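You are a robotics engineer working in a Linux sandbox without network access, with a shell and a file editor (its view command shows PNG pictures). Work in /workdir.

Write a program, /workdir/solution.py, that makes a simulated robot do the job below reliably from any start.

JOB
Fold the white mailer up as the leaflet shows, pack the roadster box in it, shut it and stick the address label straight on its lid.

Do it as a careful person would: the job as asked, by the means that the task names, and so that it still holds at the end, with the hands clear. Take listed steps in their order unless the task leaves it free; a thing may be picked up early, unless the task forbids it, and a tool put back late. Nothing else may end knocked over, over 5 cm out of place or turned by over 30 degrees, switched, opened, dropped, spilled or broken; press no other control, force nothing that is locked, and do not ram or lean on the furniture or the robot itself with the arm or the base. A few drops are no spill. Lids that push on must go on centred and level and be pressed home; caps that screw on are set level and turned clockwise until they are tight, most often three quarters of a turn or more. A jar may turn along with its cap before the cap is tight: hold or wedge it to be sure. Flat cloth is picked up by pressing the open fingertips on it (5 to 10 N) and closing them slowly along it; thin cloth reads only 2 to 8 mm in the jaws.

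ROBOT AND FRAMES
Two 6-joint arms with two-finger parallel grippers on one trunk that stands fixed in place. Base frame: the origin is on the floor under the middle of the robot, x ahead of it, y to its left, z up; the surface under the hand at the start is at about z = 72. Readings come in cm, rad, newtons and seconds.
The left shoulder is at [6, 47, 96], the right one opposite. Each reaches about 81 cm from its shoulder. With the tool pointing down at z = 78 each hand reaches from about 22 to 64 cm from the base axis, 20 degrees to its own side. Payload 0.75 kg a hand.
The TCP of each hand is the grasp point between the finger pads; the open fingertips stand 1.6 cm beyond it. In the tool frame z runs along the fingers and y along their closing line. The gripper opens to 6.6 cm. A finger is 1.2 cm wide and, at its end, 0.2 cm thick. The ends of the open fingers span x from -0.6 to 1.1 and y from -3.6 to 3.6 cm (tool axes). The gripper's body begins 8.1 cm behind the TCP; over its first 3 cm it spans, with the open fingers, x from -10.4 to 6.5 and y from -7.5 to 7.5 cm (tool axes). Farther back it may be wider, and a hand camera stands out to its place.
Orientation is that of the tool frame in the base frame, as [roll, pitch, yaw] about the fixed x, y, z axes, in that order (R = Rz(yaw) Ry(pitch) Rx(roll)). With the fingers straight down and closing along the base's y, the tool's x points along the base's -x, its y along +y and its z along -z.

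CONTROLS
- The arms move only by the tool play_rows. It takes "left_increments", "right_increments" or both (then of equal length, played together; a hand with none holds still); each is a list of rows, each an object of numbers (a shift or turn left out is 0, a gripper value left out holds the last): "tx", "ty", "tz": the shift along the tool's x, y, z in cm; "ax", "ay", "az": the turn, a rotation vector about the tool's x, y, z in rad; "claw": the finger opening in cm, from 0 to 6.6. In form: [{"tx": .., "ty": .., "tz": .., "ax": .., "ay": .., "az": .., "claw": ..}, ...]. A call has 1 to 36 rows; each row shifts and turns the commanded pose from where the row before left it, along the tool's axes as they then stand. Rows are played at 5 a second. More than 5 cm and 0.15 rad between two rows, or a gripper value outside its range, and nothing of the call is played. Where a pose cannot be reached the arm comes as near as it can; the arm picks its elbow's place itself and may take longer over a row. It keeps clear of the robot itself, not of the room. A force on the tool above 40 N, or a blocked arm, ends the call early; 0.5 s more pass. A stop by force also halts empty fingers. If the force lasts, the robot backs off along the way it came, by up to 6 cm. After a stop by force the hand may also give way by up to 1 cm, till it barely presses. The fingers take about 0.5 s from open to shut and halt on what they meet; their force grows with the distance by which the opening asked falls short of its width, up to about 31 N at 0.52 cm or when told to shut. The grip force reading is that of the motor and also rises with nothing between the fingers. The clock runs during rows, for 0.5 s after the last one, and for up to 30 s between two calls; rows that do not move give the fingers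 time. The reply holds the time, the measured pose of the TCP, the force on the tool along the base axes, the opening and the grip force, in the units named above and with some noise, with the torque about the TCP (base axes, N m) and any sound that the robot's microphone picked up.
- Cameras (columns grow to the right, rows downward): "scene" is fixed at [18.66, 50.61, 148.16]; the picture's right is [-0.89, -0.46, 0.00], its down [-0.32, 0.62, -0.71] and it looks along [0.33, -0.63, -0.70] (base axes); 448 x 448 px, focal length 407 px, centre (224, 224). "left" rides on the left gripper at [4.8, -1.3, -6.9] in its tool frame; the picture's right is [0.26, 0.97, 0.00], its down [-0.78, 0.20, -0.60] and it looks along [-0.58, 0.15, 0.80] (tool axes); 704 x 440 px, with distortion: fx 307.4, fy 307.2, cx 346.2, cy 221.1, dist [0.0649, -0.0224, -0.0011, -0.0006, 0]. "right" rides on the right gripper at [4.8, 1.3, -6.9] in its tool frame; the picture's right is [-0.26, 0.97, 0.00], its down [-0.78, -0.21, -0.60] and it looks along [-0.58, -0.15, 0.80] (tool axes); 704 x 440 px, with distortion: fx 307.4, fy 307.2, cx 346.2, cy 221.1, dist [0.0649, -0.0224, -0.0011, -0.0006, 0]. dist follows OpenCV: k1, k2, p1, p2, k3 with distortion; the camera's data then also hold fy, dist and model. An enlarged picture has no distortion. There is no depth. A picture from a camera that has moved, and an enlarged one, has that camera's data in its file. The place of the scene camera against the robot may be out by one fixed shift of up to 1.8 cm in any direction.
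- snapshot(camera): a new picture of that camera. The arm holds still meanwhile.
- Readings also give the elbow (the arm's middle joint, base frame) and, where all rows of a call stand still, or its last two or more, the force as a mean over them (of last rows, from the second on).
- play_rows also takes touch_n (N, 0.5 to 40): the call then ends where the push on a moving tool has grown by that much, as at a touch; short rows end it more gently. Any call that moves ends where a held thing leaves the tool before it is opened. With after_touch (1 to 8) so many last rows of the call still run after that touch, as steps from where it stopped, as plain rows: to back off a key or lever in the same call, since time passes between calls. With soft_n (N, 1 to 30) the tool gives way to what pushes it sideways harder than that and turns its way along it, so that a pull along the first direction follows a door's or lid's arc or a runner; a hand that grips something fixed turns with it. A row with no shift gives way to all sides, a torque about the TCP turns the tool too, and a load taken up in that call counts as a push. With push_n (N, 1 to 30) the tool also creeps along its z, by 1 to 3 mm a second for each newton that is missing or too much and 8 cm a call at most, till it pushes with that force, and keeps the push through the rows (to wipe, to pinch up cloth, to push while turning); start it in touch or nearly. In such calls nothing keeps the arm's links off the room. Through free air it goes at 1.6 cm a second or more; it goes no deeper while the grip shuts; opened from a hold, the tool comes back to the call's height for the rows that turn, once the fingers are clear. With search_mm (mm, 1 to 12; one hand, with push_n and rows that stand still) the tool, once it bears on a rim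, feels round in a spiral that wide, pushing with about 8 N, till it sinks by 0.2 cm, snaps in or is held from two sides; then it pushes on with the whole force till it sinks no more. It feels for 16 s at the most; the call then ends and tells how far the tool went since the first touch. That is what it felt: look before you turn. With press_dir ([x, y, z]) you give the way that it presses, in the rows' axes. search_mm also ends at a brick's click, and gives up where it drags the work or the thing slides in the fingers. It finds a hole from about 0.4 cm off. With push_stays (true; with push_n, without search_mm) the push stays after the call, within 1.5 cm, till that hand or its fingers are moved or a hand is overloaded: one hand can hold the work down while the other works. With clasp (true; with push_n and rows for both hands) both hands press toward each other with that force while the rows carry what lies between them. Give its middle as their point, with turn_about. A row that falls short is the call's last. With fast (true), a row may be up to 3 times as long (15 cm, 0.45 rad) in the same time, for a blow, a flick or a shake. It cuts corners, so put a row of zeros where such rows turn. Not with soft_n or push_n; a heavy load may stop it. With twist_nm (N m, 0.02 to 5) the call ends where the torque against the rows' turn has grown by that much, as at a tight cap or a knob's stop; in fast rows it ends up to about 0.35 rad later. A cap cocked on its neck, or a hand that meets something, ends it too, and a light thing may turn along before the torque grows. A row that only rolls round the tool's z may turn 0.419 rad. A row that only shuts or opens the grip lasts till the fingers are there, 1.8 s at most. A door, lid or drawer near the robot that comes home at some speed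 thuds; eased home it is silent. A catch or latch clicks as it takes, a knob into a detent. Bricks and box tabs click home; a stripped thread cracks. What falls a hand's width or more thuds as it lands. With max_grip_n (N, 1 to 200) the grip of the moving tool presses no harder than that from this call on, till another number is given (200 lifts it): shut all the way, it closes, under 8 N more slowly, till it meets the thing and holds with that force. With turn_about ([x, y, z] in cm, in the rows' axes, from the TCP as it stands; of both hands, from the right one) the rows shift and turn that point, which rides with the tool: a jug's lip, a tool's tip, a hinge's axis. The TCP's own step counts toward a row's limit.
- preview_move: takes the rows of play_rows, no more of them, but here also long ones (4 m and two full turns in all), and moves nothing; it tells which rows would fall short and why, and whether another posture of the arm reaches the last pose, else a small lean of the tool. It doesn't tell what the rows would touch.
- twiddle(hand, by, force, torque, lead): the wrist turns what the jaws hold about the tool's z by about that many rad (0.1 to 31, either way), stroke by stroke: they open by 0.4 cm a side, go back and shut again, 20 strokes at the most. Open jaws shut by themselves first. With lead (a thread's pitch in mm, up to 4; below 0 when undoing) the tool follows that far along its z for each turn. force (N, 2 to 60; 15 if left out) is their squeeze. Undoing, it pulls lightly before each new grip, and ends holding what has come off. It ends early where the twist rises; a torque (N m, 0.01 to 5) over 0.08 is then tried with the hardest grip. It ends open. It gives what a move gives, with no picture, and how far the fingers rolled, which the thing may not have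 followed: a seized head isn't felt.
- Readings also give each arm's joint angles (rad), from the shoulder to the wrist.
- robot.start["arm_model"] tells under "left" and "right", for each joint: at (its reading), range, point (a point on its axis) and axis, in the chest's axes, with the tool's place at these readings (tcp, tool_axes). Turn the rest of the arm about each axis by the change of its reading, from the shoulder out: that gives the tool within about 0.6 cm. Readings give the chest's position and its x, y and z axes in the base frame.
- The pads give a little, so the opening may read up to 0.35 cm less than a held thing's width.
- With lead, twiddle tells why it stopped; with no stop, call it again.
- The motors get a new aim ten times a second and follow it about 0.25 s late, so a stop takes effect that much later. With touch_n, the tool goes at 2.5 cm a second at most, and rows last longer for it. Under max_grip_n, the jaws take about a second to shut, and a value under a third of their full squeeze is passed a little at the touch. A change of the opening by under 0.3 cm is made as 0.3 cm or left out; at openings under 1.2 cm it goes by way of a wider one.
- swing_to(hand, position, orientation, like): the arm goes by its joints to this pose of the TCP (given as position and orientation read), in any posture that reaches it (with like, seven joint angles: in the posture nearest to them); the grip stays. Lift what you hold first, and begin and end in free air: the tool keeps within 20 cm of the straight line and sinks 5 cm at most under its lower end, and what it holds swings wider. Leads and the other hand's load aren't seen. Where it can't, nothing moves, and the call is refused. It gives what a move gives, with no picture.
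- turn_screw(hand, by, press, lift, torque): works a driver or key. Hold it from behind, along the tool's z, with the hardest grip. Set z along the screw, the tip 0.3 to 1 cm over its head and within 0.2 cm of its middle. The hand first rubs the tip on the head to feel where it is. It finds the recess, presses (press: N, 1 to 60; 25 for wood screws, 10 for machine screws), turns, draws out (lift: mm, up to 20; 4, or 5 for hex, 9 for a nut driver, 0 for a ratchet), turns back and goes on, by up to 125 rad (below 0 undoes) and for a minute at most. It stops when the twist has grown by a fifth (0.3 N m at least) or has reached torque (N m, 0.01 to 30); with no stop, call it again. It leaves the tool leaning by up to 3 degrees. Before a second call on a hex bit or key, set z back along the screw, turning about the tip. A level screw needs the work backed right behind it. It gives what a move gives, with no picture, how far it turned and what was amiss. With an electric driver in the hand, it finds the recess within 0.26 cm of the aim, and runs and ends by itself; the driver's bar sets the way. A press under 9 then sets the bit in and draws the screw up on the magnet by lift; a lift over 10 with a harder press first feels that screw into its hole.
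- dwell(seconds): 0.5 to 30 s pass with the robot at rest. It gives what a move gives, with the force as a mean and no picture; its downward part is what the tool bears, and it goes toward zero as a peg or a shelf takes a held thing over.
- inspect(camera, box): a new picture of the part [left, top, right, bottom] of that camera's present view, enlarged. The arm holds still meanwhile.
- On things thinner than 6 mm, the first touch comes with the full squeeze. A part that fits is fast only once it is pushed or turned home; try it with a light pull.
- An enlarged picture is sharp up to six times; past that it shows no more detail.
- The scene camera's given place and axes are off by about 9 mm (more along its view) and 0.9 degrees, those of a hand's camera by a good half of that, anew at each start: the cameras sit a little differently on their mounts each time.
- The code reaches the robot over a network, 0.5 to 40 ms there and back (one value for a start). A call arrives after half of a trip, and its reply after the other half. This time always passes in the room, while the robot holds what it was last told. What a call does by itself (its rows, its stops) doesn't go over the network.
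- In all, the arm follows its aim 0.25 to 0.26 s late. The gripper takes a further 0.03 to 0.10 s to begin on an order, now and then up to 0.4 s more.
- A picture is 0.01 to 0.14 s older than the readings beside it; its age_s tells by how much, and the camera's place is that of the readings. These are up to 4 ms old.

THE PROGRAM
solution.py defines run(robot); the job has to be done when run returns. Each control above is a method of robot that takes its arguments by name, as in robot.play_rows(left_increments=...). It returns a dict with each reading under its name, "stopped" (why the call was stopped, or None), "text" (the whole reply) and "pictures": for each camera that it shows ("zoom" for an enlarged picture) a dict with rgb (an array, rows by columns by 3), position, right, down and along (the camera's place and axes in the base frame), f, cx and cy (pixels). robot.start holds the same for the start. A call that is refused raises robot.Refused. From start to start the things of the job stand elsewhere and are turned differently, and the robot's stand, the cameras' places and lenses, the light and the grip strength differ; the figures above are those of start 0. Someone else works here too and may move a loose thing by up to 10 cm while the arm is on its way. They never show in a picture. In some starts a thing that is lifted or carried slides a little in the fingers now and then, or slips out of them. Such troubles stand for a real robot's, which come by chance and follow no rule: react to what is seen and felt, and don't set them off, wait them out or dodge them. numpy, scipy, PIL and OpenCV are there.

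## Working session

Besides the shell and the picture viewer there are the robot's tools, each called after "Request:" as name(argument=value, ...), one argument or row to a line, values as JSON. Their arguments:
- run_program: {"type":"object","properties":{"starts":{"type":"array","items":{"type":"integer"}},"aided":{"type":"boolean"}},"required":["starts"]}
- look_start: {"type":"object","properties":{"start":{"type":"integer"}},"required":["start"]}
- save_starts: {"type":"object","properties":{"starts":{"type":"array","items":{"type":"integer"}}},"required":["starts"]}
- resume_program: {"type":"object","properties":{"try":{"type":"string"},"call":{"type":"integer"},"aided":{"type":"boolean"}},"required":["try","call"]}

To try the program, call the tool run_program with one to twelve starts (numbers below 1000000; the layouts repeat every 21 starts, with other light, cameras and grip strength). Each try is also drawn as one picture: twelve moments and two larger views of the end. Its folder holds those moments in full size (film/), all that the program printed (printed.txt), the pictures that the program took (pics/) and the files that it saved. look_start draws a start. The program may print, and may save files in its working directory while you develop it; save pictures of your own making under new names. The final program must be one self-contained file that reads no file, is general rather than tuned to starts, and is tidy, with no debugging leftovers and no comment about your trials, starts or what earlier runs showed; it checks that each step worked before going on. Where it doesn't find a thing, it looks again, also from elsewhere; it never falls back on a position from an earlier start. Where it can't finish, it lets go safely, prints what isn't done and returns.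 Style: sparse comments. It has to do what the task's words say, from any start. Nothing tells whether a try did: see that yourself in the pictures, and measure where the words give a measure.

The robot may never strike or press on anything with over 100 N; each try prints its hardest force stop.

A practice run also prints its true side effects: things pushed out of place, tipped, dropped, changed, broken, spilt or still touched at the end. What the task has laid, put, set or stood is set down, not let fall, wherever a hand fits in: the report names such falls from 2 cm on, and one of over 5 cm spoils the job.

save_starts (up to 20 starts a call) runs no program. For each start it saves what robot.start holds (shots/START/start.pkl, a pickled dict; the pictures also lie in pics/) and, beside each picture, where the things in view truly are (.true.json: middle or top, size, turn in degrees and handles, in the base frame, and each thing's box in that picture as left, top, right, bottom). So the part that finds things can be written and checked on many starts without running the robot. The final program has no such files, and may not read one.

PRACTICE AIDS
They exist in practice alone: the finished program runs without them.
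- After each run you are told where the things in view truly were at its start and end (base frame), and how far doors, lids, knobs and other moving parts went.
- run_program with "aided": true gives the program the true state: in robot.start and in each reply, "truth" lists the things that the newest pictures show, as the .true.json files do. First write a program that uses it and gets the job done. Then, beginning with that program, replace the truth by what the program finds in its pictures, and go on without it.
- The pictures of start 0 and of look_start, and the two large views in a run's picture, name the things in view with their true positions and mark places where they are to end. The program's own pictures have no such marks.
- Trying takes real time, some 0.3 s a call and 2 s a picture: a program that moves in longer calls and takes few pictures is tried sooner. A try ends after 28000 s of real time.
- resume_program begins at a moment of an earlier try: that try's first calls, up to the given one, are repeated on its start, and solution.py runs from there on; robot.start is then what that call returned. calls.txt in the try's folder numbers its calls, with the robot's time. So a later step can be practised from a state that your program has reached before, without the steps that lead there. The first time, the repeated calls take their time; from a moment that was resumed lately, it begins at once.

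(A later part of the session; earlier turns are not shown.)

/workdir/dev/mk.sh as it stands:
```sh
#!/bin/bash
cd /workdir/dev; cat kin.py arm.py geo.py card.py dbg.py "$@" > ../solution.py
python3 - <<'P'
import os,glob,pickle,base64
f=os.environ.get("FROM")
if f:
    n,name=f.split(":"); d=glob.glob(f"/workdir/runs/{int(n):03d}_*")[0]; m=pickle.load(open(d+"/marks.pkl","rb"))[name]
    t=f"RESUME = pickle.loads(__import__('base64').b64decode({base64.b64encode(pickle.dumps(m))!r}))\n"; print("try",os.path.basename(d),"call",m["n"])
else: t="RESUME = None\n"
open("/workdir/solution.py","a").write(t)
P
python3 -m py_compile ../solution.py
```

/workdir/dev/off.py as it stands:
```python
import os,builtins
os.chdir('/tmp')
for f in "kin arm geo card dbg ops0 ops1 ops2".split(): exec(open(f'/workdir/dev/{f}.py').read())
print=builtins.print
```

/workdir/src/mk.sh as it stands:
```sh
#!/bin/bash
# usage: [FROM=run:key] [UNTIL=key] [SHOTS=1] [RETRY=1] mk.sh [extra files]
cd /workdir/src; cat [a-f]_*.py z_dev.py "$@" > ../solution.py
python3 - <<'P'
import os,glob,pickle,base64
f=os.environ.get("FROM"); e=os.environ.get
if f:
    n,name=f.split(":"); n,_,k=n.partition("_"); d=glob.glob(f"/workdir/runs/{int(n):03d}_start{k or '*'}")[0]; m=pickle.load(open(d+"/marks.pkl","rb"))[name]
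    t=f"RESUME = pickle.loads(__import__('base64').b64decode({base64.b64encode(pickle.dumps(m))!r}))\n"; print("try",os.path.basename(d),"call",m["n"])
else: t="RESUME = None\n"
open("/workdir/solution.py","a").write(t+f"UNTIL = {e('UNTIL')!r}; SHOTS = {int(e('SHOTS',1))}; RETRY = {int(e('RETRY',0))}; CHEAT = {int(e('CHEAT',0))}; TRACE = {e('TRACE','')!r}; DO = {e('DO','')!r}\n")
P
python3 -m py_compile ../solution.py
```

```bash
cd /workdir/src; cat a_kin.py c_card.py
```

```text
"""Folds a mailer from its flat blank, packs the roadster box in it, shuts it and labels it.

Lengths are in cm, forces in N, joint angles in rad and all other angles in degrees.
"""
import re
import cv2
import numpy as np
from scipy.ndimage import map_coordinates
from scipy.optimize import least_squares, minimize
from scipy.spatial.distance import cdist
from scipy.spatial.transform import Rotation

"#Geometry"
U, V, UP = np.eye(3)
ZERO = np.zeros(3)
TABLE = 72.0
def cos(a): return np.cos(np.radians(a))
def sin(a): return np.sin(np.radians(a))
def rx(a): c, n = cos(a), sin(a); return np.array([[1, 0, 0], [0, c, -n], [0, n, c]])
def ry(a): c, n = cos(a), sin(a); return np.array([[c, 0, n], [0, 1, 0], [-n, 0, c]])
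def rz(a): c, n = cos(a), sin(a); return np.array([[c, -n, 0], [n, c, 0], [0, 0, 1]])
def rot(vector): return cv2.Rodrigues(np.array(vector, float))[0]
def rotvec(R): return Rotation.from_matrix(R).as_rotvec()
def norm(v): return np.linalg.norm(v, axis=-1)
def unit(v): return np.array(v, float) / norm(v)[..., None]
def wrap(a, period=2 * np.pi): return (a + period / 2) % period - period / 2
def slant(by, toward): return np.array([sin(by) * cos(toward), sin(by) * sin(toward), cos(by)])
def grid(*axes): return np.stack(np.meshgrid(*axes, indexing="ij"), -1).reshape(-1, len(axes))
def block(low, high, step=1.5): return grid(*[np.linspace(a, b, int((b - a) / step) + 2) for a, b in zip(low, high)])
def turned(p, R, centre, axis, angle): Q = rot(axis * np.radians(angle)); return Q @ (p - centre) + centre, Q @ R
def tool(back, camera):
    """Tool axes from the way toward the wrist and the side on which the camera rides."""
    z = -unit(back); x = unit(camera - z * np.dot(camera, z))
    return np.column_stack([x, np.cross(z, x), z])
def lean(by, toward):
    """A tool that leans toward an azimuth with its camera underneath."""
    return tool(slant(by, toward), slant(90, toward))
DOWN = tool(UP, -U)

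"#The arms"
SIDE = {"left": -1, "right": 1}
OTHER = {"left": "right", "right": "left"}
UPPER, BEND, FORE, HAND = np.hypot(30, 5.955), np.arctan2(5.955, 30), 30.0, 20.0
FLANGE = ry(-90) @ DOWN
TIP = np.array([0.25, 0, 1.6])
OPEN = 6.6
LIMITS = np.array([[-3.05, -1.81, .04, -3.05, -1.83, -3.05], [3.05, 1.22, 3.1, 3.05, 2.19, 3.05]])
STIFFNESS = np.array([170, 330, 300, 35, 100, 35])
HOUSING = [block([-2.3, -7.5, -10.5], [2.3, 7.5, -8.3]), block([-3.2, -4, -12.7], [3.2, 4, -8.3]), block([3, -3, -11], [6.3, 3, -7.5]), block([-11.2, -2.5, -14.7], [-3, 2.5, -10.7]), block([-3.5, -3.5, -23], [3.5, 3.5, -12.7])]
def finger(side, opening, depth=8.4):
    """Points on one wedge-shaped finger, in tool axes from the middle between the tips."""
    back, x, outer = grid(np.arange(0, depth, .15), [-1, 0, 1], [0, 1]).T
    y = opening / 2 + np.where(outer, np.minimum(.2 + .42 * back, 2.5), .085 * back)
    return np.column_stack([x * np.minimum(.6 + .33 * back, 2.7), side * y, -back])
def hand_parts(p, R, opening): return [part @ R.T + p for part in [finger(-1, opening)[::5], finger(1, opening)[::5], *HOUSING]]
def shoulder(hand): return np.array([6, -47 * SIDE[hand], 96.0])
def links(hand, q):
    """A point on each joint's axis, the axes, and the tool's axes."""
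    side = SIDE[hand]; d = np.degrees(q)
    Z = rz(side * d[0]); A = Z @ ry(d[1] + d[2] - 90); B = A @ rx(side * d[3]); D = B @ ry(d[4])
    top = shoulder(hand); elbow = top + UPPER * Z @ [np.sin(q[1] + BEND), 0, np.cos(q[1] + BEND)]; wrist = elbow + FORE * A[:, 0]
    axes = np.array([side * Z[:, 2], Z[:, 1], Z[:, 1], side * A[:, 0], B[:, 1], side * D[:, 0]])
    return np.array([top, top, elbow, wrist, wrist, wrist]), axes, D @ rx(side * d[5]) @ FLANGE
def forward(hand, q):
    at, _, R = links(hand, q)
    return at[5] + HAND * R[:, 2], R
def inverse(hand, p, R, near):
    side = SIDE[hand]; wrist = p - HAND * R[:, 2] - shoulder(hand); far = norm(wrist)
    if not 5 < far < UPPER + FORE - .05: return None
    yaw = np.arctan2(wrist[1], wrist[0]); rise = np.arcsin(wrist[2] / far)
    lift = np.pi / 2 - rise - BEND - np.arccos((UPPER ** 2 + far ** 2 - FORE ** 2) / (2 * UPPER * far))
    pitch = np.arccos((FORE ** 2 + far ** 2 - UPPER ** 2) / (2 * FORE * far)) - rise
    W = (rz(np.degrees(yaw)) @ ry(np.degrees(pitch))).T @ R @ FLANGE.T; found = []
    for k in (1, -1):
        q = np.array([side * yaw, lift, pitch + np.pi / 2 - lift, side * np.arctan2(k * W[1, 0], -k * W[2, 0]), k * np.arccos(np.clip(W[0, 0], -1, 1)), side * np.arctan2(k * W[0, 1], k * W[0, 2])])
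        q[3::2] = near[3::2] + wrap(q[3::2] - near[3::2]); found.append(q)
    return min(found, key=lambda q: np.abs(q - near).sum())
def jacobian(hand, q):
    at, axes, R = links(hand, q)
    return np.cross(axes, at[5] + R @ (TIP + HAND * UP) - at).T / 100
def leeway(q): return min((q - LIMITS[0]).min(), (LIMITS[1] - q).min())
def read_pose(reply, hand): return np.array(reply[hand + "_position"], float), Rotation.from_euler("xyz", reply[hand + "_orientation"]).as_matrix()
def camera_axes(picture): return Rotation.from_matrix(np.column_stack([picture[k] for k in ("right", "down", "along")])).as_matrix()
class Trouble(Exception):
    """A step cannot go on as planned."""
class Refusal(Trouble):
    """The robot would not make a move."""
class Arm:
    """One arm's readings, commands and calibration. Its poses are those of the middle between the fingertips."""
    def __init__(s, hand, start):
        s.hand = hand; s.errors = np.zeros(18); s.learnt = np.zeros((2, 6))
        p, R = read_pose(start, hand); picture = start["pictures"][hand]
        s.mount = R.T @ (picture["position"] - p) - TIP, R.T @ camera_axes(picture)
        s.read(start); s.claw = min(s.width, OPEN); s.settle(s.q, s.q, np.zeros(6))
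    def read(s, reply):
        s.q = np.delete(np.array(reply[s.hand + "_joint angles"], float), 2); s.width = reply[s.hand + "_grip_width"]
        s.sharpen(*read_pose(reply, s.hand))
    def sharpen(s, p, R):
        """The tool's pose is read more finely than the joints."""
        q = inverse(s.hand, p, R, s.q)
        if q is not None and np.abs(q - s.q).max() < .02: s.q = q
    def settle(s, wanted, ordered, run):
        s.wanted, s.ordered, s.run = wanted, ordered, run
        s.goal, s.push, s.preload = s.pose(wanted), ZERO, np.zeros(6)
    def lag(s, q, run):
        """How far gravity and friction leave each joint from its command after it has run that way."""
        at, axes, R = links(s.hand, q); weights = ((.75, at[2], 2), (.4, at[3], 3), (.9, at[5] + R @ [-1, 0, 7], 6))
        load = -.0981 * sum(mass * np.cross(axes, p - at)[:, 2] * (np.arange(6) < joints) for mass, p, joints in weights)
        sag = load * [0, .185, .11, .35, .38, .3]; band = np.abs(load) * [0, .1, .045, 0, 0, 0] + [.18, .5, .35, .1, .28, .15]
        return np.where(run > 0, np.radians(sag - band) + s.learnt[0], np.radians(sag + band) + s.learnt[1])
    def learn(s):
        miss = np.clip(s.q - s.ordered - s.lag(s.q, s.run), -.015, .015)
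        s.learnt += .3 * miss * [s.run > .012, s.run < -.012]
    def foot(s):
        B = rot(s.errors[9:12]); middle = np.array([35, 0, TABLE])
        return B, middle - B @ middle + s.errors[6:9]
    def pose(s, q=None):
        p, R = forward(s.hand, (s.q if q is None else q) + s.errors[:6]); B, t = s.foot()
        return B @ (p + R @ TIP) + t, B @ R
    def camera(s, q):
        p, R = s.pose(q)
        return p + R @ (s.mount[0] + s.errors[12:15]), R @ rot(s.errors[15:]) @ s.mount[1]
    def solve(s, p, R, near):
        B, t = s.foot(); q = inverse(s.hand, B.T @ (p - R @ TIP - t), B.T @ R, near + s.errors[:6])
        return None if q is None else q - s.errors[:6]
    def parts(s, q, opening):
        at = links(s.hand, q + s.errors[:6])[0]; cube = block([-3.5] * 3, [3.5] * 3, 8)
        return hand_parts(*s.pose(q), opening) + [np.vstack([cube + p for p in np.linspace(a, b, 8)]) for a, b in (at[1:3], at[2:4])]
    def posture(s, poses):
        """How awkward it is to follow these poses, and the best joint angles to begin with."""
        best = np.inf, None; first = s.solve(*poses[0][:2], np.zeros(6))
        if first is None: return best
        for q in (first, wrap(first * [1, 1, 1, 1, -1, 1] + [0, 0, 0, np.pi, 0, np.pi])):
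            Q = [q]; bend = q[4]
            for p, R, *_ in poses:
                Q.append(s.solve(p, R, Q[-1]))
                if Q[-1] is None: return best
            Q = np.array(Q[1:]); twist = np.abs(Q).max(0); jump = np.abs(np.diff(Q[:, 3], prepend=Q[0, 3])).max()
            cost = 1.2 * twist[3] + .3 * twist[5] + 1.5 * (bend < 0) + 100 * max(0, .15 - leeway(Q)) + 3 * max(0, jump - .6) + 12 * max(0, .6 - Q[:, 2].min())
            if cost < best[0]: best = cost, Q[0]
        return best

"#The mailer, in its own axes: u along its length, v toward the lid, and up"
CARD = .28
def symmetric(half): return half + [(-u, v) for u, v in half[::-1]]
def cut_blank():
    """Each panel's parent, a point on its crease, the crease's direction and the outline."""
    panels = {"base": (None, ZERO, U, symmetric([(8.83, -5.26), (8.83, 5.26)])),
              "front": ("base", -5.26 * V, -U, symmetric([(0, -8.92), (.54, -9.06), (.93, -9.46), (1.08, -10), (8.5, -10), (8.5, -5.26)])[:-1]),
              "back": ("base", 5.26 * V, U, symmetric([(8.5, 5.26), (8.5, 10.07)])),
              "lid": ("back", 10.07 * V, U, symmetric([(7.71, 10.07), (7.71, 20.22)])),
              "flap": ("lid", 20.22 * V, U, symmetric([(7.18, 20.22), (7.18, 22.3), (6.9, 23.32), (6.1, 24.05), (5.1, 24.3)]))}
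    for hand, side in SIDE.items():
        for name, parent, outline in (
                ("front ear", "front", [(8.5, -9.8), (10.8, -9.62), (13.17, -8.17), (13.17, -5.87), (12.75, -5.5), (8.5, -5.5)]),
                ("back ear", "back", [(8.5, 5.5), (12.75, 5.5), (13.17, 5.87), (13.17, 8.17), (10.8, 9.6), (8.5, 9.78)]),
                ("wing", "lid", [(7.71, 10.26), (8.55, 10.48), (9.28, 11.02), (9.93, 11.82), (11.48, 14.6), (11.48, 18.13), (7.71, 19.47)]),
                ("outer", "base", [(8.83, -5.3), (13.63, -5.3), (13.63, 5.3), (8.83, 5.3)]),
                ("top", hand + " outer", [(13.63, -4.9), (14.31, -4.9), (14.31, 4.9), (13.63, 4.9)]),
                ("inner", hand + " top", [(14.31, -4.9), (18.68, -4.6), (18.68, 4.6), (14.31, 4.9)])):
            panels[f"{hand} {name}"] = parent, side * outline[0][0] * U, -side * V, [(side * u, v) for u, v in outline[::side]]
    return panels
PANELS = cut_blank()
CREASES = list(PANELS)[1:]
def placed(folds):
    """Each panel's turn and shift from the flat blank."""
    out = {"base": (np.eye(3), ZERO)}
    for name in CREASES:
        parent, at, axis, _ = PANELS[name]; R, t = out[parent]; hinge = at + UP * CARD / 2; Q = rot(axis * np.radians(folds.get(name, 0)))
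        out[name] = R @ Q, R @ (hinge - Q @ hinge) + t
    return out
def spot(folds, name, u, v, z=0):
    R, t = placed(folds)[name]
    return R @ [u, v, z] + t
def within(name, points):
    outline = np.array(PANELS[name][3]); along = np.roll(outline, -1, 0) - outline
    if name == "front": return (np.abs(points[:, :2] - [0, -7.63]) < [8.5, 2.37]).all(1)
    return (along[:, 0] * (points[:, 1:2] - outline[:, 1]) >= along[:, 1] * (points[:, :1] - outline[:, 0])).all(1)
def tip_at(p, R, opening, side):
    """Where the middle between the tips has to be for the finger on that side to have its tip at p."""
    return np.array(p, float) - R[:, 1] * np.sign(R[:, 1] @ side) * opening / 2
def against(folds, name, u, v, R, opening=0, side=None, depth=4):
    """Where the tool has to be for a finger to bear on a panel's outer face with its tip over (u, v)."""
    Q, t = placed(folds)[name]; middle = ZERO if side is None else tip_at(ZERO, R, opening, side)
    fingers = np.vstack([finger(k, opening, depth) for k in ((-1, 1) if side is None else [np.sign(R[:, 1] @ side)])])
    points = (fingers @ R.T + middle) @ Q + [u, v, 0]
    return Q @ [u, v, -max(points[within(name, points), 2], default=0)] + t + middle
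class Frame:
    """Turns waypoints given in a thing's axes for the right hand into waypoints for either hand, mirrored for the left."""
    def __init__(s, pose, hand):
        s.R = rz(pose["yaw"]) @ np.diag([SIDE[hand], 1, 1]); s.t = np.array([pose["x"], pose["y"], TABLE]); s.flip = np.diag([1, SIDE[hand], 1])
    def __call__(s, p, R=None, claw=None, force=ZERO): return s.R @ p + s.t, None if R is None else s.R @ R @ s.flip, claw, s.R @ force
    def local(s, p): return s.R.T @ (p - s.t)
```

```bash
cd /workdir/src; cat d_see.py; cat off.py
```

```text
"#Seeing"
DIRECTIONS = 12
class View:
    """A hand camera's picture with its place, what the robot hides in it, and its edges by direction."""
    def __init__(s, rig, hand, picture):
        s.arm = rig.arm[hand]; s.q = s.arm.q; s.lens = picture; s.eye, s.axes = s.arm.camera(s.q)
        s.rgb = picture["rgb"].astype(np.float32); hidden = np.zeros(s.rgb.shape[:2], np.uint8); other = rig.arm[OTHER[hand]]
        for part in s.arm.parts(s.q, s.arm.width)[:2] + other.parts(other.q, other.width):
            part = part[(part - s.eye) @ s.axes[:, 2] > 1.5]
            if len(part): cv2.fillConvexPoly(hidden, cv2.convexHull(np.int32(s.project(part))), 1)
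        hidden[:1] = hidden[-1:] = hidden[:, :1] = hidden[:, -1:] = 1
        s.free = cv2.distanceTransform(1 - hidden, cv2.DIST_L2, 3) > 7
        light = cv2.GaussianBlur(np.log(s.rgb + 15), (0, 0), .7); light = 2 * light - light.mean(2, keepdims=True)
        x, y = np.meshgrid(*[np.arange(-5., 6)] * 2); edges = []; mean = np.full((1, 3), 1 / 3)
        for a in np.arange(DIRECTIONS) * 180 / DIRECTIONS:
            line = np.exp(-(x * cos(a) + y * sin(a)) ** 2 / .5 - (y * cos(a) - x * sin(a)) ** 2 / 18); line[line < .05] = 0
            smooth = cv2.filter2D(light, -1, line / line.sum()); sobel = np.outer([1, 2, 1], [-1, 0, 1]) / 8
            across, along = [cv2.sqrt(cv2.transform(cv2.filter2D(smooth, -1, sobel * cos(b) + sobel.T * sin(b)) ** 2, mean)) for b in (a, a + 90)]
            edge = np.maximum(0, across - along / 2); edges.append(np.maximum(0, edge - .6 * cv2.blur(edge, (13, 13))))
        s.edges = np.array(edges); s.supports = {}
    def project(s, points):
        d = (points - s.eye) @ s.axes; depth = np.maximum(d[..., 2], .5); x, y = d[..., 0] / depth, d[..., 1] / depth
        k1, k2, p1, p2, _ = s.lens["dist"]; r2 = np.minimum(x * x + y * y, 2); k = 1 + k1 * r2 + k2 * r2 * r2
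        x, y = x * k + 2 * p1 * x * y + p2 * (r2 + 2 * x * x), y * k + p1 * (r2 + 2 * y * y) + 2 * p2 * x * y
        return np.clip(np.stack([s.lens["f"] * x + s.lens["cx"], s.lens["fy"] * y + s.lens["cy"]], -1) - .5, -9000, 9000)
    def pixel(s, at): return np.clip(np.rint(at[..., 1]).astype(int), 0, s.free.shape[0] - 1), np.clip(np.rint(at[..., 0]).astype(int), 0, s.free.shape[1] - 1)
    def trace(s, points, tangents):
        """Where bits of edge lie in the picture, their normals, direction bins and lengths in pixels."""
        at = s.project(points); step = s.project(points + tangents / 2) - s.project(points - tangents / 2); length = norm(step) + 1e-9
        bins = np.rint(np.arctan2(step[..., 0], -step[..., 1]) / np.pi * DIRECTIONS).astype(int) % DIRECTIONS
        return at, step[..., ::-1] * [-1, 1] / length[..., None], bins, np.minimum(length, 8) * s.free[s.pixel(at)]
    def support(s, slack):
        """How much more of an edge there is within so many pixels than chance would give."""
        if slack not in s.supports:
            disc = cv2.getStructuringElement(cv2.MORPH_ELLIPSE, (2 * slack + 1,) * 2)
            near = [cv2.GaussianBlur(cv2.dilate(e ** 2 / (e ** 2 + .025 ** 2), disc), (0, 0), .4 + slack / 2) for e in s.edges]
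            s.supports[slack] = np.array([n - .25 - .5 * cv2.blur(n, (41, 41)) for n in near])
        return s.supports[slack]
    def snap(s, points, tangents, weights, reach):
        """The likeliest edge across each bit of edge: its place, the normal and a weight."""
        at, normals, bins, lengths = s.trace(points, tangents); offsets = np.arange(-2 * reach, 2 * reach + .1, .5); each = np.arange(len(at))
        line = at[:, None] + offsets[:, None] * normals[:, None]
        found = map_coordinates(s.edges, [bins[:, None] + 0 * offsets, line[..., 1], line[..., 0]], order=1) * s.free[s.pixel(line)]
        before, here, after = found[:, :-2], found[:, 1:-1], found[:, 2:]
        merit = here / (here + .04) * (here >= before) * (here > after) * np.exp(-(offsets[1:-1] / reach) ** 2 / 2); best = merit.argmax(1)
        before, here, after = before[each, best], here[each, best], after[each, best]
        offset = offsets[best + 1] + np.clip((after - before) / (2 * here - before - after + 1e-9), -1, 1) / 4
        return at + offset[:, None] * normals, normals, weights * lengths / 8 * (merit.max(1) > 0) * here ** 2 / (here ** 2 + .025 ** 2)
    def paleness(s):
        """1 where a lit pixel has the colour of card, -1 where that of the table, 0 where it cannot be told."""
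        rgb = cv2.GaussianBlur(s.rgb, (0, 0), 1.2) + 5; blue = np.log(rgb[..., 2] / rgb[..., 0])
        lit = s.free & (rgb[..., 0] > .5 * np.percentile(rgb[s.free, 0], 85)); wood, card = np.percentile(blue[lit], [7, 93])
        return lit * np.clip(5 * (blue - (wood + card) / 2) / max(.3, card - wood), -1, 1)
    def border(s, image, points, tangents, reach):
        """Like snap, for where an image turns from 1 inside an outline to -1 outside."""
        at, normals, _, lengths = s.trace(points, tangents); offsets = np.arange(-reach, reach + 1)
        total = np.cumsum(image[s.pixel(at[:, None] + offsets[:, None] * normals[:, None])], 1); peak = total.max(1)
        return at + (offsets[total.argmax(1), None] + .5) * normals, normals, lengths / 8 * np.clip(np.minimum(peak, peak - total[:, -1]) / 5 - .4, 0, 1)
    def flatten(s, image, z, xs, ys):
        """An image of the picture's size laid on a level plane; 0 where the plane is not seen."""
        at = s.project(grid(xs, ys, [z])).reshape(len(xs), len(ys), 2)
        return np.float32((image * s.free)[s.pixel(at)])
def outline_bits(outline, step=.5):
    """The middles of short bits of an outline, and the bits as vectors."""
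    corners = np.c_[outline, np.zeros(len(outline))]; middles, bits = [], []
    for a, b in zip(corners, np.roll(corners, -1, 0)):
        count = max(1, round(norm(b - a) / step)); middles += [a + (b - a) * (k + .5) / count for k in range(count)]; bits += [(b - a) / count] * count
    return np.array(middles), np.array(bits)
class Mailer:
    """The mailer's edges for a state, which holds x, y and yaw and the angle of each crease."""
    def __init__(s):
        s.bits = {}
        for name, (_, _, _, outline) in PANELS.items():
            points, bits = outline_bits(outline); outward = np.cross(unit(bits), UP)
            if name == "base":
                for u, v in grid([-8.08, 8.08], [-2.65, 2.65]):
                    slot, across = outline_bits(np.array([(-.23, -1.05), (-.23, 1.05), (.23, 1.05), (.23, -1.05)]) + [u, v])
                    points, bits, outward = np.r_[points, slot], np.r_[bits, across], np.r_[outward, np.cross(unit(across), UP)]
            crease = np.full(len(points), "", object)
            for other in PANELS:
                if other != name and (PANELS[other][0] == name or PANELS[name][0] == other):
                    crease[within(other, points + .08 * outward)] = other if PANELS[other][0] == name else name
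            s.bits[name] = np.r_[points, points + CARD * UP], np.r_[bits, bits], np.r_[outward, outward], np.r_[crease, crease]
    def frames(s, state):
        Z = rz(state["yaw"])
        return {name: (Z @ R, Z @ t + [state["x"], state["y"], TABLE]) for name, (R, t) in placed(state).items()}
    def edges(s, state):
        frames = s.frames(state)
        return np.vstack([s.bits[name][0] @ R.T + t for name, (R, t) in frames.items()]), np.vstack([s.bits[name][1] @ R.T for name, (R, _) in frames.items()])
    def shown(s, state, eye):
        """How surely each bit of edge shows from there."""
        frames = s.frames(state); weights = []; owners = []
        for name, (R, t) in frames.items():
            points, _, outward, crease = s.bits[name]; toward = unit(R.T @ (eye - t) - points)
            facing = toward[:, 2] * np.sign(points[:, 2] - CARD / 2) > 0; rim = (toward * outward).sum(1) > .15
            weight = np.where(facing, 1, .5 * rim)
            for other in set(crease) - {""}: weight[crease == other] *= np.clip((abs(state[other]) - 20) / 80, 0, .6)
            weights.append(weight); owners += [name] * len(points)
        weights = np.concatenate(weights); live = np.flatnonzero(weights); points = s.edges(state)[0][live]; owners = np.array(owners)[live]
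        for name, (R, t) in frames.items():
            local = (points - t) @ R; ray = unit(R.T @ (eye - t) - local)
            for face in (0, CARD):
                far = (face - local[:, 2]) / (ray[:, 2] + 1e-9); behind = np.flatnonzero((far > .25) & (owners != name))
                weights[live[behind[within(name, local[behind] + far[behind, None] * ray[behind])]]] = 0
        return weights
MAILER = Mailer()
def evidence(shape, state, views, slack=1):
    """The length of the shape's edges that the pictures bear out, less what they don't, and the whole length in view."""
    points, tangents = shape.edges(state); total = whole = 0
    for view in views:
        at, _, bins, lengths = view.trace(points, tangents); lengths = lengths * shape.shown(state, view.eye)
        total += lengths @ view.support(slack)[(bins, *view.pixel(at))]; whole += lengths.sum()
    return total, whole
def slide_over(shape, state, views, reach, turn, step, slack):
    """The place and yaw near the state's that the pictures bear out best."""
    shifts = grid(*[np.arange(-reach, reach + .01, step)] * 2, [0]); weights = [shape.shown(state, view.eye) for view in views]; best = -np.inf, state
    for yaw in state["yaw"] + np.linspace(-turn, turn, 2 * int(turn / step / 5) + 1):
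        points, tangents = shape.edges(state | dict(yaw=yaw)); total = 0
        for view, weight in zip(views, weights):
            some = np.flatnonzero(weight)[::2]; _, _, bins, lengths = view.trace(points[some], tangents[some])
            pixel = view.pixel(view.project(points[some] + shifts[:, None]))
            total = total + (view.support(slack)[(bins, *pixel)] * view.free[pixel]) @ (weight[some] * np.where(lengths > 0, lengths, 4))
        x, y, _ = shifts[total.argmax()]
        if total.max() > best[0]: best = total.max(), state | dict(x=state["x"] + x, y=state["y"] + y, yaw=yaw)
    return best[1]
def refine(shape, state, doubts, views, reaches=(4, 3, 2, 1.5, 1.5), masks=None):
    """Fits the named parts of a state to the edges nearby, or to the borders of masks; doubts tells how far off each may be."""
    names = list(doubts); scale = np.array(list(doubts.values()), float); first = np.array([state[name] for name in names]); state = dict(state)
    for reach in reaches:
        points, tangents = shape.edges(state); nudged = np.array([shape.edges(state | {name: state[name] + .01 * doubts[name]})[0] for name in names]); terms = []
        for k, view in enumerate(views):
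            weights = shape.shown(state, view.eye); live = weights > 0; at = view.project(points[live])
            goal, normals, weights = view.border(masks[k], points[live], tangents[live], reach) if masks else view.snap(points[live], tangents[live], weights[live], reach)
            terms.append((((view.project(nudged[:, live]) - at) * normals).sum(2).T / .01, ((goal - at) * normals).sum(1), weights))
        slopes, misses, weights = map(np.concatenate, zip(*terms)); off = ([state[name] for name in names] - first) / scale; step = 0 * off
        for _ in range(4):
            trust = weights / (1 + (2 * (misses - slopes @ step) / reach) ** 2) / 4
            step = np.linalg.solve(slopes.T * trust @ slopes + np.eye(len(names)), slopes.T @ (trust * misses) - off)
        state.update(zip(names, first + (off + step) * scale))
    return state
def scan(state, name, span, views):
    """The angle of one crease that the pictures bear out best."""
    angles = state[name] + np.arange(-span, span + .1, 3)
    return state | {name: max(angles, key=lambda a: evidence(MAILER, state | {name: a}, views, 2)[0] - .1 * abs(a - state[name]))}
def fit_mailer(state, views, doubts, reach):
    """The state that the pictures show, and the share of its edges that they bear out."""
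    if reach > 4: state = slide_over(MAILER, state, views, reach, 40, 1, 7)
    if reach: state = slide_over(MAILER, state, views, min(reach, 2.4), 3 * min(reach, 2.4), .3, 2)
    for name, doubt in doubts.items():
        if doubt > 4: state = scan(state, name, 2 * doubt, views)
    state = refine(MAILER, state, dict(x=.5, y=.5, yaw=2) | dict.fromkeys(CREASES, 2) | {name: 5 for name in doubts}, views)
    total, whole = evidence(MAILER, state, views)
    return state, total / max(whole, 300)
def best_match(score, xs, ys, patches, yaws):
    """Where weighted outlines fit a score map best, as the share of a perfect fit and the pose."""
    step = xs[1] - xs[0]; half = int(max(norm(np.array(outline)).max() + rim for outline, rim, _ in patches) / step) + 1; best = -1, None
    for yaw in yaws:
        pattern = np.zeros((2 * half + 1,) * 2, np.float32)
        for outline, rim, weight in patches:
            corners = [np.int32(np.rint(((np.array(outline) @ rz(yaw)[:2, :2].T)[:, ::-1] / step + half) * 16))]
            cv2.fillPoly(pattern, corners, weight, shift=4)
            if rim: cv2.polylines(pattern, corners, True, weight, int(2 * rim / step), shift=4)
        fit = cv2.filter2D(score, -1, pattern, borderType=cv2.BORDER_CONSTANT) / np.abs(pattern).sum(); i, j = np.unravel_index(fit.argmax(), fit.shape)
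        if fit[i, j] > best[0]: best = fit[i, j], dict(x=xs[i], y=ys[j], yaw=yaw)
    return best
FLAT = dict.fromkeys(CREASES, 0.)
def find_blank(view):
    xs, ys = np.arange(8, 68, .4), np.arange(-55, 45, .4); outlines = [panel[3] for panel in PANELS.values()]
    patches = [(outline, 2.5, -2) for outline in outlines] + [(outline, 0, 1) for outline in outlines]
    share, pose = best_match(view.flatten(view.paleness(), TABLE, xs, ys), xs, ys, patches, range(-180, 180, 4))
    return FLAT | pose if share > .25 else None
def sight_blank(view, state):
    """Moves the view's camera to where it sees the flat blank as it does; gives that place in the blank's axes, or None."""
    points, tangents = MAILER.edges(state); live = MAILER.shown(state, view.eye) > .9; points, tangents = points[live], tangents[live]; pale = view.paleness()
    def misses(change):
        view.eye, view.axes = eye + change[:3], rot(change[3:]) @ axes
        return ((view.project(points) - goal) * normals).sum(1)
    for reach in (50, 50, 35, 25, 15, 10, 4, 3, 2, 1.5, 1.5):
        goal, normals, weights = view.border(pale, points, tangents, reach) if reach > 5 else view.snap(points, tangents, 1, reach)
        eye, axes = view.eye, view.axes; change = np.zeros(6)
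        first = misses(change); slopes = np.column_stack([(misses(nudge) - first) / 1e-4 for nudge in 1e-4 * np.eye(6)])
        for _ in range(5):
            trust = weights / (1 + (3 * (first + slopes @ change) / reach) ** 2); certainty = slopes.T * trust @ slopes + np.diag([1, 1, 1, 900, 900, 900]) * reach
            change = -np.linalg.solve(certainty, slopes.T @ (trust * first))
        good = (np.abs(misses(change)) < 1.2) & (weights > .1)
    if good.sum() < max(70, .6 * (view.trace(points, tangents)[3] > 0).sum()): return None
    Z = rz(state["yaw"]); both = np.kron(np.eye(2), Z)
    spread = both.T @ np.linalg.inv(certainty) @ both * 2 + np.diag([.05, .05, .05, .002, .002, .002]) ** 2
    return view.arm, view.q, Z.T @ (view.eye - [state["x"], state["y"], TABLE]), Z.T @ view.axes, np.linalg.inv(np.linalg.cholesky(spread))
ERROR_SIZES = np.r_[np.radians([2, 2, 2, 4, 3, 3]), [.6] * 3, np.radians([.6] * 3), [.35] * 3, np.radians([.6] * 3)]
def calibrate(arms, layouts):
    """Fits the arms' errors and the blank's poses to the sightings; layouts pairs each pose with those made of it."""
    def misses(x):
        for arm, errors in zip(arms, x[:36].reshape(2, 18)): arm.errors = errors * ERROR_SIZES
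        out = [x[:36] / 2]
        for (px, py, yaw), (_, sightings) in zip(x[36:].reshape(-1, 3), layouts):
            for arm, q, eye, axes, whiten in sightings:
                p, R = arm.camera(q); miss = whiten @ np.r_[rz(-yaw) @ (p - [px, py, TABLE]) - eye, cv2.Rodrigues(rz(-yaw) @ R @ axes.T)[0][:, 0]]
                out.append(miss / (1 + miss @ miss / 30) ** .25)
        return np.concatenate(out)
    x = np.concatenate([arm.errors / ERROR_SIZES for arm in arms] + [[state[k] for k in ("x", "y", "yaw")] for state, _ in layouts])
    x = least_squares(misses, x, ftol=1e-5).x; left = misses(x)[36:]
    for pose, (state, _) in zip(x[36:].reshape(-1, 3), layouts): state.update(zip(("x", "y", "yaw"), pose))
    for arm in arms: arm.goal = arm.pose(arm.wanted)
    return norm(left.reshape(-1, 6))
class Cuboid:
    """The outline of a box whose state holds x, y, yaw and the height z of its middle."""
    def __init__(s, size):
        s.half = np.array(size) / 2; bits = []
        for axis, side in grid([0, 1, 2], [-1, 1]):
            axes = np.roll(np.eye(3), -axis - 1, 0) * [[1], [side], [side]]; a, b, c = np.abs(axes) @ s.half
            if not a * b: continue
            points, along = outline_bits([(-a, -b), (a, -b), (a, b), (-a, b)], .25)
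            bits.append(np.stack([points + c * UP, along, 0 * along + UP, np.cross(unit(along), UP)]) @ axes)
        s.points, s.along, s.faces, s.beside = np.concatenate(bits, 1)
    def frame(s, state): return rz(state["yaw"]) @ rx(state.get("pitch", 0)) @ ry(state.get("roll", 0)), np.array([state[k] for k in "xyz"])
    def edges(s, state):
        R, t = s.frame(state)
        return s.points @ R.T + t, s.along @ R.T
    def shown(s, state, eye):
        R, t = s.frame(state); toward = R.T @ (eye - t) - s.points
        return 1. * ((toward * s.faces).sum(1) > 0) * (((toward * s.beside).sum(1) < 0) | (s.half[2] == 0))
    def overlap(s, state, view, mask):
        """How well the outline and a mask agree, from 0 to 1."""
        inside = cv2.fillConvexPoly(np.zeros(mask.shape, np.uint8), cv2.convexHull(np.int32(view.project(s.edges(state)[0]))), 1)
        around = (cv2.dilate(inside, np.ones((17, 17))) > 0) & view.free; inside = inside > 0; mask = mask > 0
        return (inside & mask & around).sum() / max(1, ((inside | mask) & around).sum(), .7 * inside.sum())
BOX, BOX_TOP, LABEL = Cuboid([10, 4.4, 3.4]), Cuboid([10, 4.4, 0]), Cuboid([6, 8, 0])
def rectangle(u, v, far=None): return [(-u, -v), (u, -v), (u, far or v), (-u, far or v)]
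def filled(mask, gap):
    mask = cv2.morphologyEx(np.uint8(mask), cv2.MORPH_CLOSE, cv2.getStructuringElement(cv2.MORPH_ELLIPSE, (gap, gap)))
    for contour in cv2.findContours(mask, cv2.RETR_LIST, cv2.CHAIN_APPROX_SIMPLE)[0]:
        if cv2.contourArea(contour, True) > 0 and cv2.contourArea(contour) < 900: cv2.drawContours(mask, [contour], 0, 1, -1)
    return mask
def gaudy(view):
    """1 where a pixel has the box's yellow, red or blue, and -1 elsewhere."""
    red, green, blue = cv2.split(cv2.GaussianBlur(view.rgb, (0, 0), .8) + 2)
    return view.free * (2. * filled(((blue < .33 * red) | (green < .5 * red) | (blue > 1.5 * red + 5)) & (green < 1.05 * np.maximum(red, blue)), 5) - 1)
def find_box(view, floor=TABLE):
    """The box's sides show their colours in some lights only, so its top alone is tried too."""
    xs, ys = np.arange(15, 68, .4), np.arange(-30, 52, .4); mask = gaudy(view); fits = []
    _, pose = best_match(view.flatten(mask, floor + 3.4, xs, ys), xs, ys, [(rectangle(6, 3.4), 1.5, -.5), (rectangle(6, 3.4), 0, 0), (rectangle(5, 2.2), 0, 1)], range(0, 180, 10))
    for shape in (BOX, BOX_TOP):
        state = refine(shape, pose | dict(z=floor + 3.4 - shape.half[2]), dict(x=2, y=2, yaw=20), [view], (25, 20, 12, 8, 6), [mask])
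        fits.append((shape.overlap(state, view, mask), state))
    share, state = max(fits, key=lambda fit: fit[0])
    return state if share > .7 else None
def papery(view):
    """1 where a pixel has the label's white, print included, -1 where the feeder's dark grey, and -0.4 elsewhere."""
    red, _, blue = cv2.split(cv2.GaussianBlur(view.rgb, (0, 0), .7) + 2); bright = np.percentile(red[view.free], 85)
    tint = np.percentile((blue / red)[view.free & (red > .5 * bright)], 15)
    return view.free * np.where(filled((blue > 1.22 * tint * red) & (red > .55 * bright), 7), 1, np.where(red < .5 * bright, -1, -.4))
def find_label(view, z=TABLE + 7.5):
    xs, ys = np.arange(20, 72, .3), np.arange(-66, -10, .3); mask = papery(view)
    _, pose = best_match(view.flatten(mask, z, xs, ys), xs, ys, [(rectangle(4.8, 1.8, 9), 0, -1), (rectangle(3, 4), .6, -.5), (rectangle(3, 4), 0, 1)], range(-180, 180, 6))
    state = refine(LABEL, pose | dict(z=z), dict(x=2, y=2, yaw=15), [view], (15, 10, 8, 6), [mask])
    return state if LABEL.overlap(state, view, mask) > .75 else None
import glob, pickle, json, time, sys, os
from PIL import Image
for _f in sorted(glob.glob('/workdir/src/[a-f]_*.py')): exec(compile(open(_f).read(), _f, 'exec'))
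np.set_printoptions(precision=2, suppress=True, linewidth=200)
class Dummy:
    def __init__(s, st): s.start = st
def draw(view, shape, state, z=1, col=(255, 0, 0), im=None):
    if im is None: im = cv2.resize(np.uint8(255 * (view.rgb / 255) ** .7 * np.where(view.free, 1, .6)[..., None] + np.where(view.free, 0, 1)[..., None] * [0, 0, 60]), None, fx=z, fy=z, interpolation=cv2.INTER_CUBIC)
    P, T = shape.edges(state); w = shape.shown(state, view.eye)
    for p, k in zip(view.project(P[w > 0]), w[w > 0]): cv2.circle(im, tuple(np.int32(((p + .5) * z - .5) * 16)), 10, col if k > .55 else (0, 255, 255), -1, cv2.LINE_AA, 4)
    return im
def sheet(ims, cols, h=None):
    if h: ims = [cv2.resize(i, (i.shape[1] * h // i.shape[0], h), interpolation=cv2.INTER_AREA) for i in ims]
    ims = ims + [0 * ims[0]] * (-len(ims) % cols); Image.fromarray(np.vstack([np.hstack(ims[k:k + cols]) for k in range(0, len(ims), cols)])).save('/workdir/v/a.png')
def rundir(n=None):
    ds = sorted(glob.glob('/workdir/runs/*'), key=os.path.getmtime)
    return ds[-1] if n is None else glob.glob(f'/workdir/runs/{n:03d}_*' if isinstance(n, int) else f'/workdir/runs/{n}')[0]
def records(n=None): return pickle.load(open(rundir(n) + '/views.pkl', 'rb'))
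def load(r):
    rig = Dummy(None); rig.arm = {}
    for h, d in r['arms'].items(): a = rig.arm[h] = Arm.__new__(Arm); vars(a).update(d)
    return View(rig, r['hand'], r['lens'] | dict(rgb=cv2.imdecode(r['png'], 1)))
def tagged(im, t): im = np.ascontiguousarray(im); cv2.putText(im, t, (5, 20), 0, .7, (255, 255, 0), 2); return im
def raw(r): return tagged(cv2.imdecode(r['png'], 1), f"{r['n']} {r['hand'][0]} {r['stage']}")
def job_at(run, key):
    """A job with the state of a mark; its rig only records waypoints."""
    m = pickle.loads(pickle.load(open(glob.glob(f'/workdir/runs/{run}')[0] + '/marks.pkl', 'rb'))[key]['blob'])
    s = Job.__new__(Job); vars(s).update(m['job']); s.rig = Rig.__new__(Rig); vars(s.rig).update(m['rig']); s.rig.arm = s.arm = {}; s.rig.heard = ''
    for h, d in m['arms'].items(): a = s.arm[h] = Arm.__new__(Arm); vars(a).update(d)
    return s
def joints(arm, path, flip=False):
    q = arm.solve(*path[0][:2], np.zeros(6))
    if q is None: return None
    if flip: q = wrap(q * [1, 1, 1, 1, -1, 1] + [0, 0, 0, np.pi, 0, np.pi])
    out = []
    for p, R, *_ in path:
        q = arm.solve(p, R, q); out.append(q)
        if q is None: return None
    return np.array(out)
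```

```bash
cd /workdir/src; tail -32 ../runs/121_start9/log.txt | cut -c1-260; FROM=121_9:shut UNTIL=label_lid CHEAT=1 TRACE=shut ./mk.sh; for k in 0 1 2 3 6 9; do echo s$k; grep -A12 "== lay_out" ../runs/121_start$k/log.txt | grep -E "drag|calib|==" | cut -c1-150; grep -B3 "== clear_box" ../runs/121_start$k/log.txt | cut -c1-150| head -3; done
```

```text
  [353] fold_ear right back: B=91 RBE=80
  [361] fold_ear right front: x=34.6 y=6.1 RFE=81
  fit [366, 369] r1.2 share 0.38 0.9s x=34.6-0.08 y=6.1-0.09 yaw=-91+0.6 F=88-3 LT=85+6 LI=96-5
  [378] sweep right: y=6.3 yaw=-90 B=89 LT=86 RFE=84 RBE=85 RO=45 RT=32 RI=2
  ! 394 heard: click, click
  [404] roll right: x=34.1 F=89 LT=87 LI=94 RFE=89 RBE=89 RO=89 RT=85 RI=94
  fit [409, 413] r1.2 share 0.35 0.3s x=34.2-0.14 y=6.4-0.01 yaw=-90+0.7 F=89-3 LT=87+4 RT=85+5 RI=94-4
== pack @421 sim 627 real 716 cpu 28
  fit [425, 428] r2.4 share 0.38 1.0s x=36.6+0.00 y=-0.1+0.04 yaw=-91+0.5 F=89-3 LT=86+5 RT=85+3 RI=94-6
  [438] take_box: x=36.6 y=-0.1 yaw=-91 lid=-11
== left_wing @442 sim 656 real 742 cpu 30
  fit [446, 448] r2.4 share 0.41 0.8s x=36.4+0.22 y=0.1-0.03 yaw=-92+0.5 LT=86+5 RT=85+3 RI=94-6
  [459] pinch right: x=36.8 yaw=-90 lid=-14 flap=18 LT=86
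  fit [464, 468] r2.4 share 0.35 1.1s x=37.1-0.05 y=-0.4+0.03 yaw=-92+0.7 LT=86+5 RT=85+3 RI=94-6
  [471] hold_flap right 30: x=37.2 y=-0.7 yaw=-92 B=91 lid=9 flap=2
  [486] fold_wing left: y=-1.0 lid=11 flap=0 LW=90
== right_wing @492 sim 710 real 810 cpu 34
  fit [497, 501] r2.4 share 0.39 1.3s x=36.7-0.01 y=-1.1-0.09 yaw=-92+0.6
  [510] pinch left: x=36.4 yaw=-93 lid=4 flap=-2
  fit [516, 520] r2.4 share 0.37 1.1s x=36.4-0.05 y=-0.9-0.03 yaw=-93+0.4
  [523] hold_flap left 6: x=36.2 y=-0.5 yaw=-94 lid=11 flap=0
  ! 536 stopped in row 5 (right hand): the held thing left the tool
  ! 537 stopped (right hand): the held thing left the tool
  [542] fold_wing right: y=-0.2 yaw=-93 RW=96
== shut @550 sim 776 real 895 cpu 38
  fit [554, 557] r2.4 share 0.37 1.4s x=36.2-0.06 y=-0.1-0.18 yaw=-94+0.4
  fit [582, 584] r2.4 share 0.14 0.8s x=35.4+0.04 y=0.2-0.01 yaw=-97+0.7 lid=48+37 flap=45+40
== label_lid @586 sim 825 real 943 cpu 42
  [601] drag 6: x=40.3 y=-0.7 yaw=-89 F=91 lid=52 flap=42
  fit [605, 607] r2.4 share 0.35 0.6s x=40.3+0.08 y=-0.7+0.00 yaw=-89+0.1
  fit [645, 647] r2.4 share -0.05 0.8s x=37.8-0.07 y=-5.0+1.83 yaw=-84+0.5
== end @649 sim 919 real 1048 cpu 46
try 121_start9 call 550
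s0
== lay_out @29 sim 46 real 46 cpu 6
  [45] drag: x=35.2 y=-2.1 yaw=-82
  calibrate [2.3 2.6 1.1 2.9 1.7 0.8 1.5 4.3 2.5 3.1 1.5 3.  2.9 1.2 2.2 2.2 1.8 4.  1.7 2.1] off [-0.25  0.6 ] yaw 0.8 0.9s
  [111] drag: y=-1.5 yaw=-88
  calibrate [2.5 2.9 1.4 3.  2.  1.  1.4 4.2 2.7 2.7 1.8 2.8 2.9 1.2 2.1 2.2 1.7 3.9 1.8 2.2 1.9 4.1 1.6 3.1 1.8 2.  3.1 1.  2.4 1.6 1.4 2.2 2.  2.6] 
== front_wall @161 sim 224 real 205 cpu 19
== back_wall @207 sim 300 real 282 cpu 21
== survey @0 sim 0 real 0 cpu 1
  calibrate [1.4 1.6 1.  2.1 0.6 0.9] off [-0.38  0.77] yaw 1.1 0.4s
== clear_box @16 sim 27 real 28 cpu 6
s1
== lay_out @30 sim 47 real 43 cpu 7
  [46] drag: x=35.9 y=-2.2 yaw=-95
  calibrate [2.  2.  2.  1.7 1.8 1.3 1.7 2.4 1.8 1.8 1.5 2.  1.3 1.4 1.7 1.8 1.7 1.8 1.6] off [ 0.38 -0.09] yaw -0.0 0.8s
  [112] drag: x=35.0 y=-1.6 yaw=-91
  calibrate [1.9 2.  2.5 1.8 1.6 1.7 2.1 2.2 1.6 2.7 1.4 1.8 1.6 0.9 1.4 1.5 2.1 2.  1.7 1.7 2.6 3.3 2.2 1.4 1.8 1.7 1.1 1.8 1.6 1.7 1.6 1.5] off [ 0.
== front_wall @164 sim 226 real 201 cpu 20
== back_wall @210 sim 300 real 280 cpu 22
== survey @0 sim 0 real 0 cpu 1
  calibrate [0.6 1.  0.9 1.2 0.7 0.7] off [0.23 0.17] yaw 1.0 0.4s
== clear_box @16 sim 27 real 27 cpu 6
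s2
== lay_out @32 sim 47 real 49 cpu 7
  [48] drag: x=34.3 y=-2.1 yaw=-91
  calibrate [1.3 1.4 1.5 0.9 1.3 1.2 1.6 2.3 3.2 2.1 1.4 1.2 1.5 1.1 2.  2.7 0.8 1.2 2.4 1.8] off [-0.36  0.22] yaw 0.3 0.8s
== front_wall @100 sim 136 real 132 cpu 13
== back_wall @146 sim 211 real 211 cpu 15
== survey @0 sim 0 real 0 cpu 1
  no sighting right (60, 25, 32, -1.5) 15
  calibrate [0.8 0.8 1.1 0.6 0.6 0.4] off [-0.72  0.14] yaw 0.1 0.3s
s3
== lay_out @29 sim 45 real 45 cpu 7
  [45] drag: x=36.2 y=-2.0 yaw=-96
  calibrate [2.6 1.5 2.8 2.3 1.2 1.2 1.7 1.8 2.2 2.1 2.6 1.3 2.5 0.9 5.6 1.7 1.8 1.8 1.9 2.6] off [ 0.35 -0.38] yaw -0.7 0.7s
  [111] drag: x=35.5 y=-1.6 yaw=-92
  calibrate [2.8 1.5 3.1 2.2 1.2 1.2 2.  1.6 1.9 2.4 2.2 1.3 2.6 0.8 5.8 1.7 1.7 1.9 1.8 2.4 1.1 1.6 1.9 1.8 2.  1.1 2.6 1.3 2.  1.8 1.4 1.6 2.3] off 
== front_wall @161 sim 219 real 197 cpu 19
== back_wall @207 sim 293 real 273 cpu 21
== survey @0 sim 0 real 0 cpu 1
  calibrate [1.1 0.3 0.9 1.2 0.4 1. ] off [ 0.2  -0.31] yaw -0.7 0.4s
== clear_box @16 sim 29 real 30 cpu 6
s6
== lay_out @30 sim 46 real 45 cpu 7
  [46] drag: x=33.9 y=-2.0 yaw=-73
  calibrate [2.  2.3 1.9 3.  1.8 1.2 1.  1.9 1.4 0.9 0.7 2.3 1.2 1.3 1.9 1.5 1.4 2.3 1.9 2.6] off [ 0.36 -0.1 ] yaw -0.8 0.7s
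  [112] drag: x=35.1 y=-1.7 yaw=-85
  calibrate [2.2 2.5 1.9 3.2 2.4 1.3 0.8 1.7 1.7 0.9 0.9 2.1 1.4 1.5 1.8 1.4 2.3 1.9 1.5 2.8 1.8 1.6 1.8 1.2 1.1 1.8 2.3 0.9 1.7 1.6 2.2 1.8 1.2 2. ] 
== front_wall @164 sim 221 real 204 cpu 20
== back_wall @210 sim 296 real 287 cpu 22
== survey @0 sim 0 real 0 cpu 1
  calibrate [2.1 0.8 1.  1.6 0.9 1.6] off [0.26 0.36] yaw 0.0 0.3s
== clear_box @16 sim 27 real 29 cpu 6
s9
== lay_out @30 sim 44 real 43 cpu 7
  [46] drag: x=35.2 y=-2.0 yaw=-92
  calibrate [1.9 0.6 1.3 1.6 1.1 0.9 1.7 2.1 1.7 1.4 1.7 0.8 1.9 1.3 2.  3.3 1.1 1.9 1.8] off [0.04 0.18] yaw 0.0 0.7s
== front_wall @98 sim 133 real 127 cpu 13
== back_wall @144 sim 208 real 204 cpu 15
== survey @0 sim 0 real 0 cpu 1
  calibrate [0.9 0.7 0.6 0.7 0.5 0.5] off [0.05 0.28] yaw 0.5 0.3s
== clear_box @16 sim 26 real 27 cpu 6
```

Request:
resume_program(
  try="121_start9",
  call=550,
  aided=true,
)

```text
start 9: the program ran to its end; ended at 823 s after 36 calls; force stops 0; side effects: none; picture: runs/127_start9/film.png
truly, at the start (base frame, cm): white mailer middle [33.4, -8.1, 72.1], turned -98.0 degrees; roadster box middle [52.2, 10.1, 73.7], turned -60.0 degrees; white mailer inside top [33.8, -8.2, 72.3], turned -98.0 degrees; address label middle [44.6, -39.5, 79.5], turned -57.0 degrees; label feeder middle [48.2, -37.1, 75.7], turned -57.0 degrees; white mailer right inner wall middle [31.1, -24.6, 72.1], turned to 0.0 degrees (shut 90.0, open 0.0); white mailer right back ear middle [39.4, -19.8, 72.1], turned to 0.0 degrees (shut 90.0, open 0.0); white mailer right wall top middle [31.5, -22.0, 72.1], turned to 0.0 degrees (shut 90.0, open 0.0); white mailer right outer wall middle [31.9, -19.3, 72.1], turned to -0.0 degrees (shut 90.0, open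 0.0); white mailer right lid wing middle [47.2, -19.5, 72.1], turned to 0.0 degrees (shut 90.0, open 0.0); white mailer right front ear middle [24.5, -17.7, 72.1], turned to -0.0 degrees (shut 90.0, open 0.0); white mailer back wall middle [41.0, -9.2, 72.1], turned to -0.0 degrees (shut 90.0, open 0.0); white mailer lid middle [48.4, -10.2, 72.1], turned to -0.0 degrees (shut 90.0, open 0.0); white mailer tuck flap middle [55.5, -11.2, 72.1], turned to 0.0 degrees (shut 90.0, open 0.0); white mailer front wall middle [25.9, -7.1, 72.1], turned to 0.0 degrees (shut 90.0, open 0.0); white mailer left lid wing middle [49.8, -0.9, 72.1], turned to 0.0 degrees (shut 90.0, open 0.0)
truly, at the end (base frame, cm): white mailer middle [35.5, 0.1, 72.1], turned -99.0 degrees; white mailer inside top [35.9, 0.0, 72.3], turned -99.0 degrees; address label middle [44.6, -39.5, 79.5], turned -57.0 degrees; label feeder middle [48.2, -37.1, 75.7], turned -57.0 degrees; white mailer right wall top middle [34.2, -8.3, 77.0], turned to 85.3 degrees (shut 90.0, open 0.0); white mailer left wall top middle [36.8, 8.5, 77.0], turned to 80.5 degrees (shut 90.0, open 0.0); white mailer right outer wall middle [34.1, -8.7, 74.6], turned to 89.4 degrees (shut 90.0, open 0.0); white mailer left outer wall middle [36.9, 8.8, 74.6], turned to 89.5 degrees (shut 90.0, open 0.0); white mailer right inner wall middle [34.2, -8.0, 74.7], turned to 93.8 degrees (shut 90.0, open 0.0); white mailer left inner wall middle [36.7, 8.1, 74.7], turned to 98.5 degrees (shut 90.0, open 0.0); white mailer right lid wing middle [34.3, -7.3, 75.0], turned to 97.2 degrees (shut 90.0, open 0.0); white mailer left lid wing middle [36.7, 7.7, 75.0], turned to 89.0 degrees (shut 90.0, open 0.0); white mailer front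 wall middle [30.3, 0.9, 74.5], turned to 89.3 degrees (shut 90.0, open 0.0); white mailer tuck flap middle [30.6, 0.8, 74.4], turned to 88.0 degrees (shut 90.0, open 0.0); white mailer lid middle [35.5, 0.1, 76.7], turned to 91.4 degrees (shut 90.0, open 0.0)
truly, parts that move: white mailer right inner wall turns from 90 (shut) to 0 (open) degrees: 0 at the start, 0 to 110.2 on the way, 93.8 at the end; white mailer right back ear turns from 90 (shut) to 0 (open) degrees: 0 at the start, -0.3 to 138.3 on the way, 89.4 at the end; white mailer right wall top turns from 90 (shut) to 0 (open) degrees: 0 at the start, 0 to 98.7 on the way, 85.3 at the end; white mailer right outer wall turns from 90 (shut) to 0 (open) degrees: -0 at the start, -0 to 90.5 on the way, 89.4 at the end; white mailer right lid wing turns from 90 (shut) to 0 (open) degrees: 0 at the start, 0 to 166.8 on the way, 97.2 at the end; white mailer right front ear turns from 90 (shut) to 0 (open) degrees: -0 at the start, -37.9 to 137.2 on the way, 89.4 at the end; white mailer back wall turns from 90 (shut) to 0 (open) degrees: -0 at the start, -0 to 131.1 on the way, 91.2 at the end; white mailer lid turns from 90 (shut) to 0 (open) degrees: -0 at the start, -15.2 to 91.5 on the way, 91.4 at the end
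```

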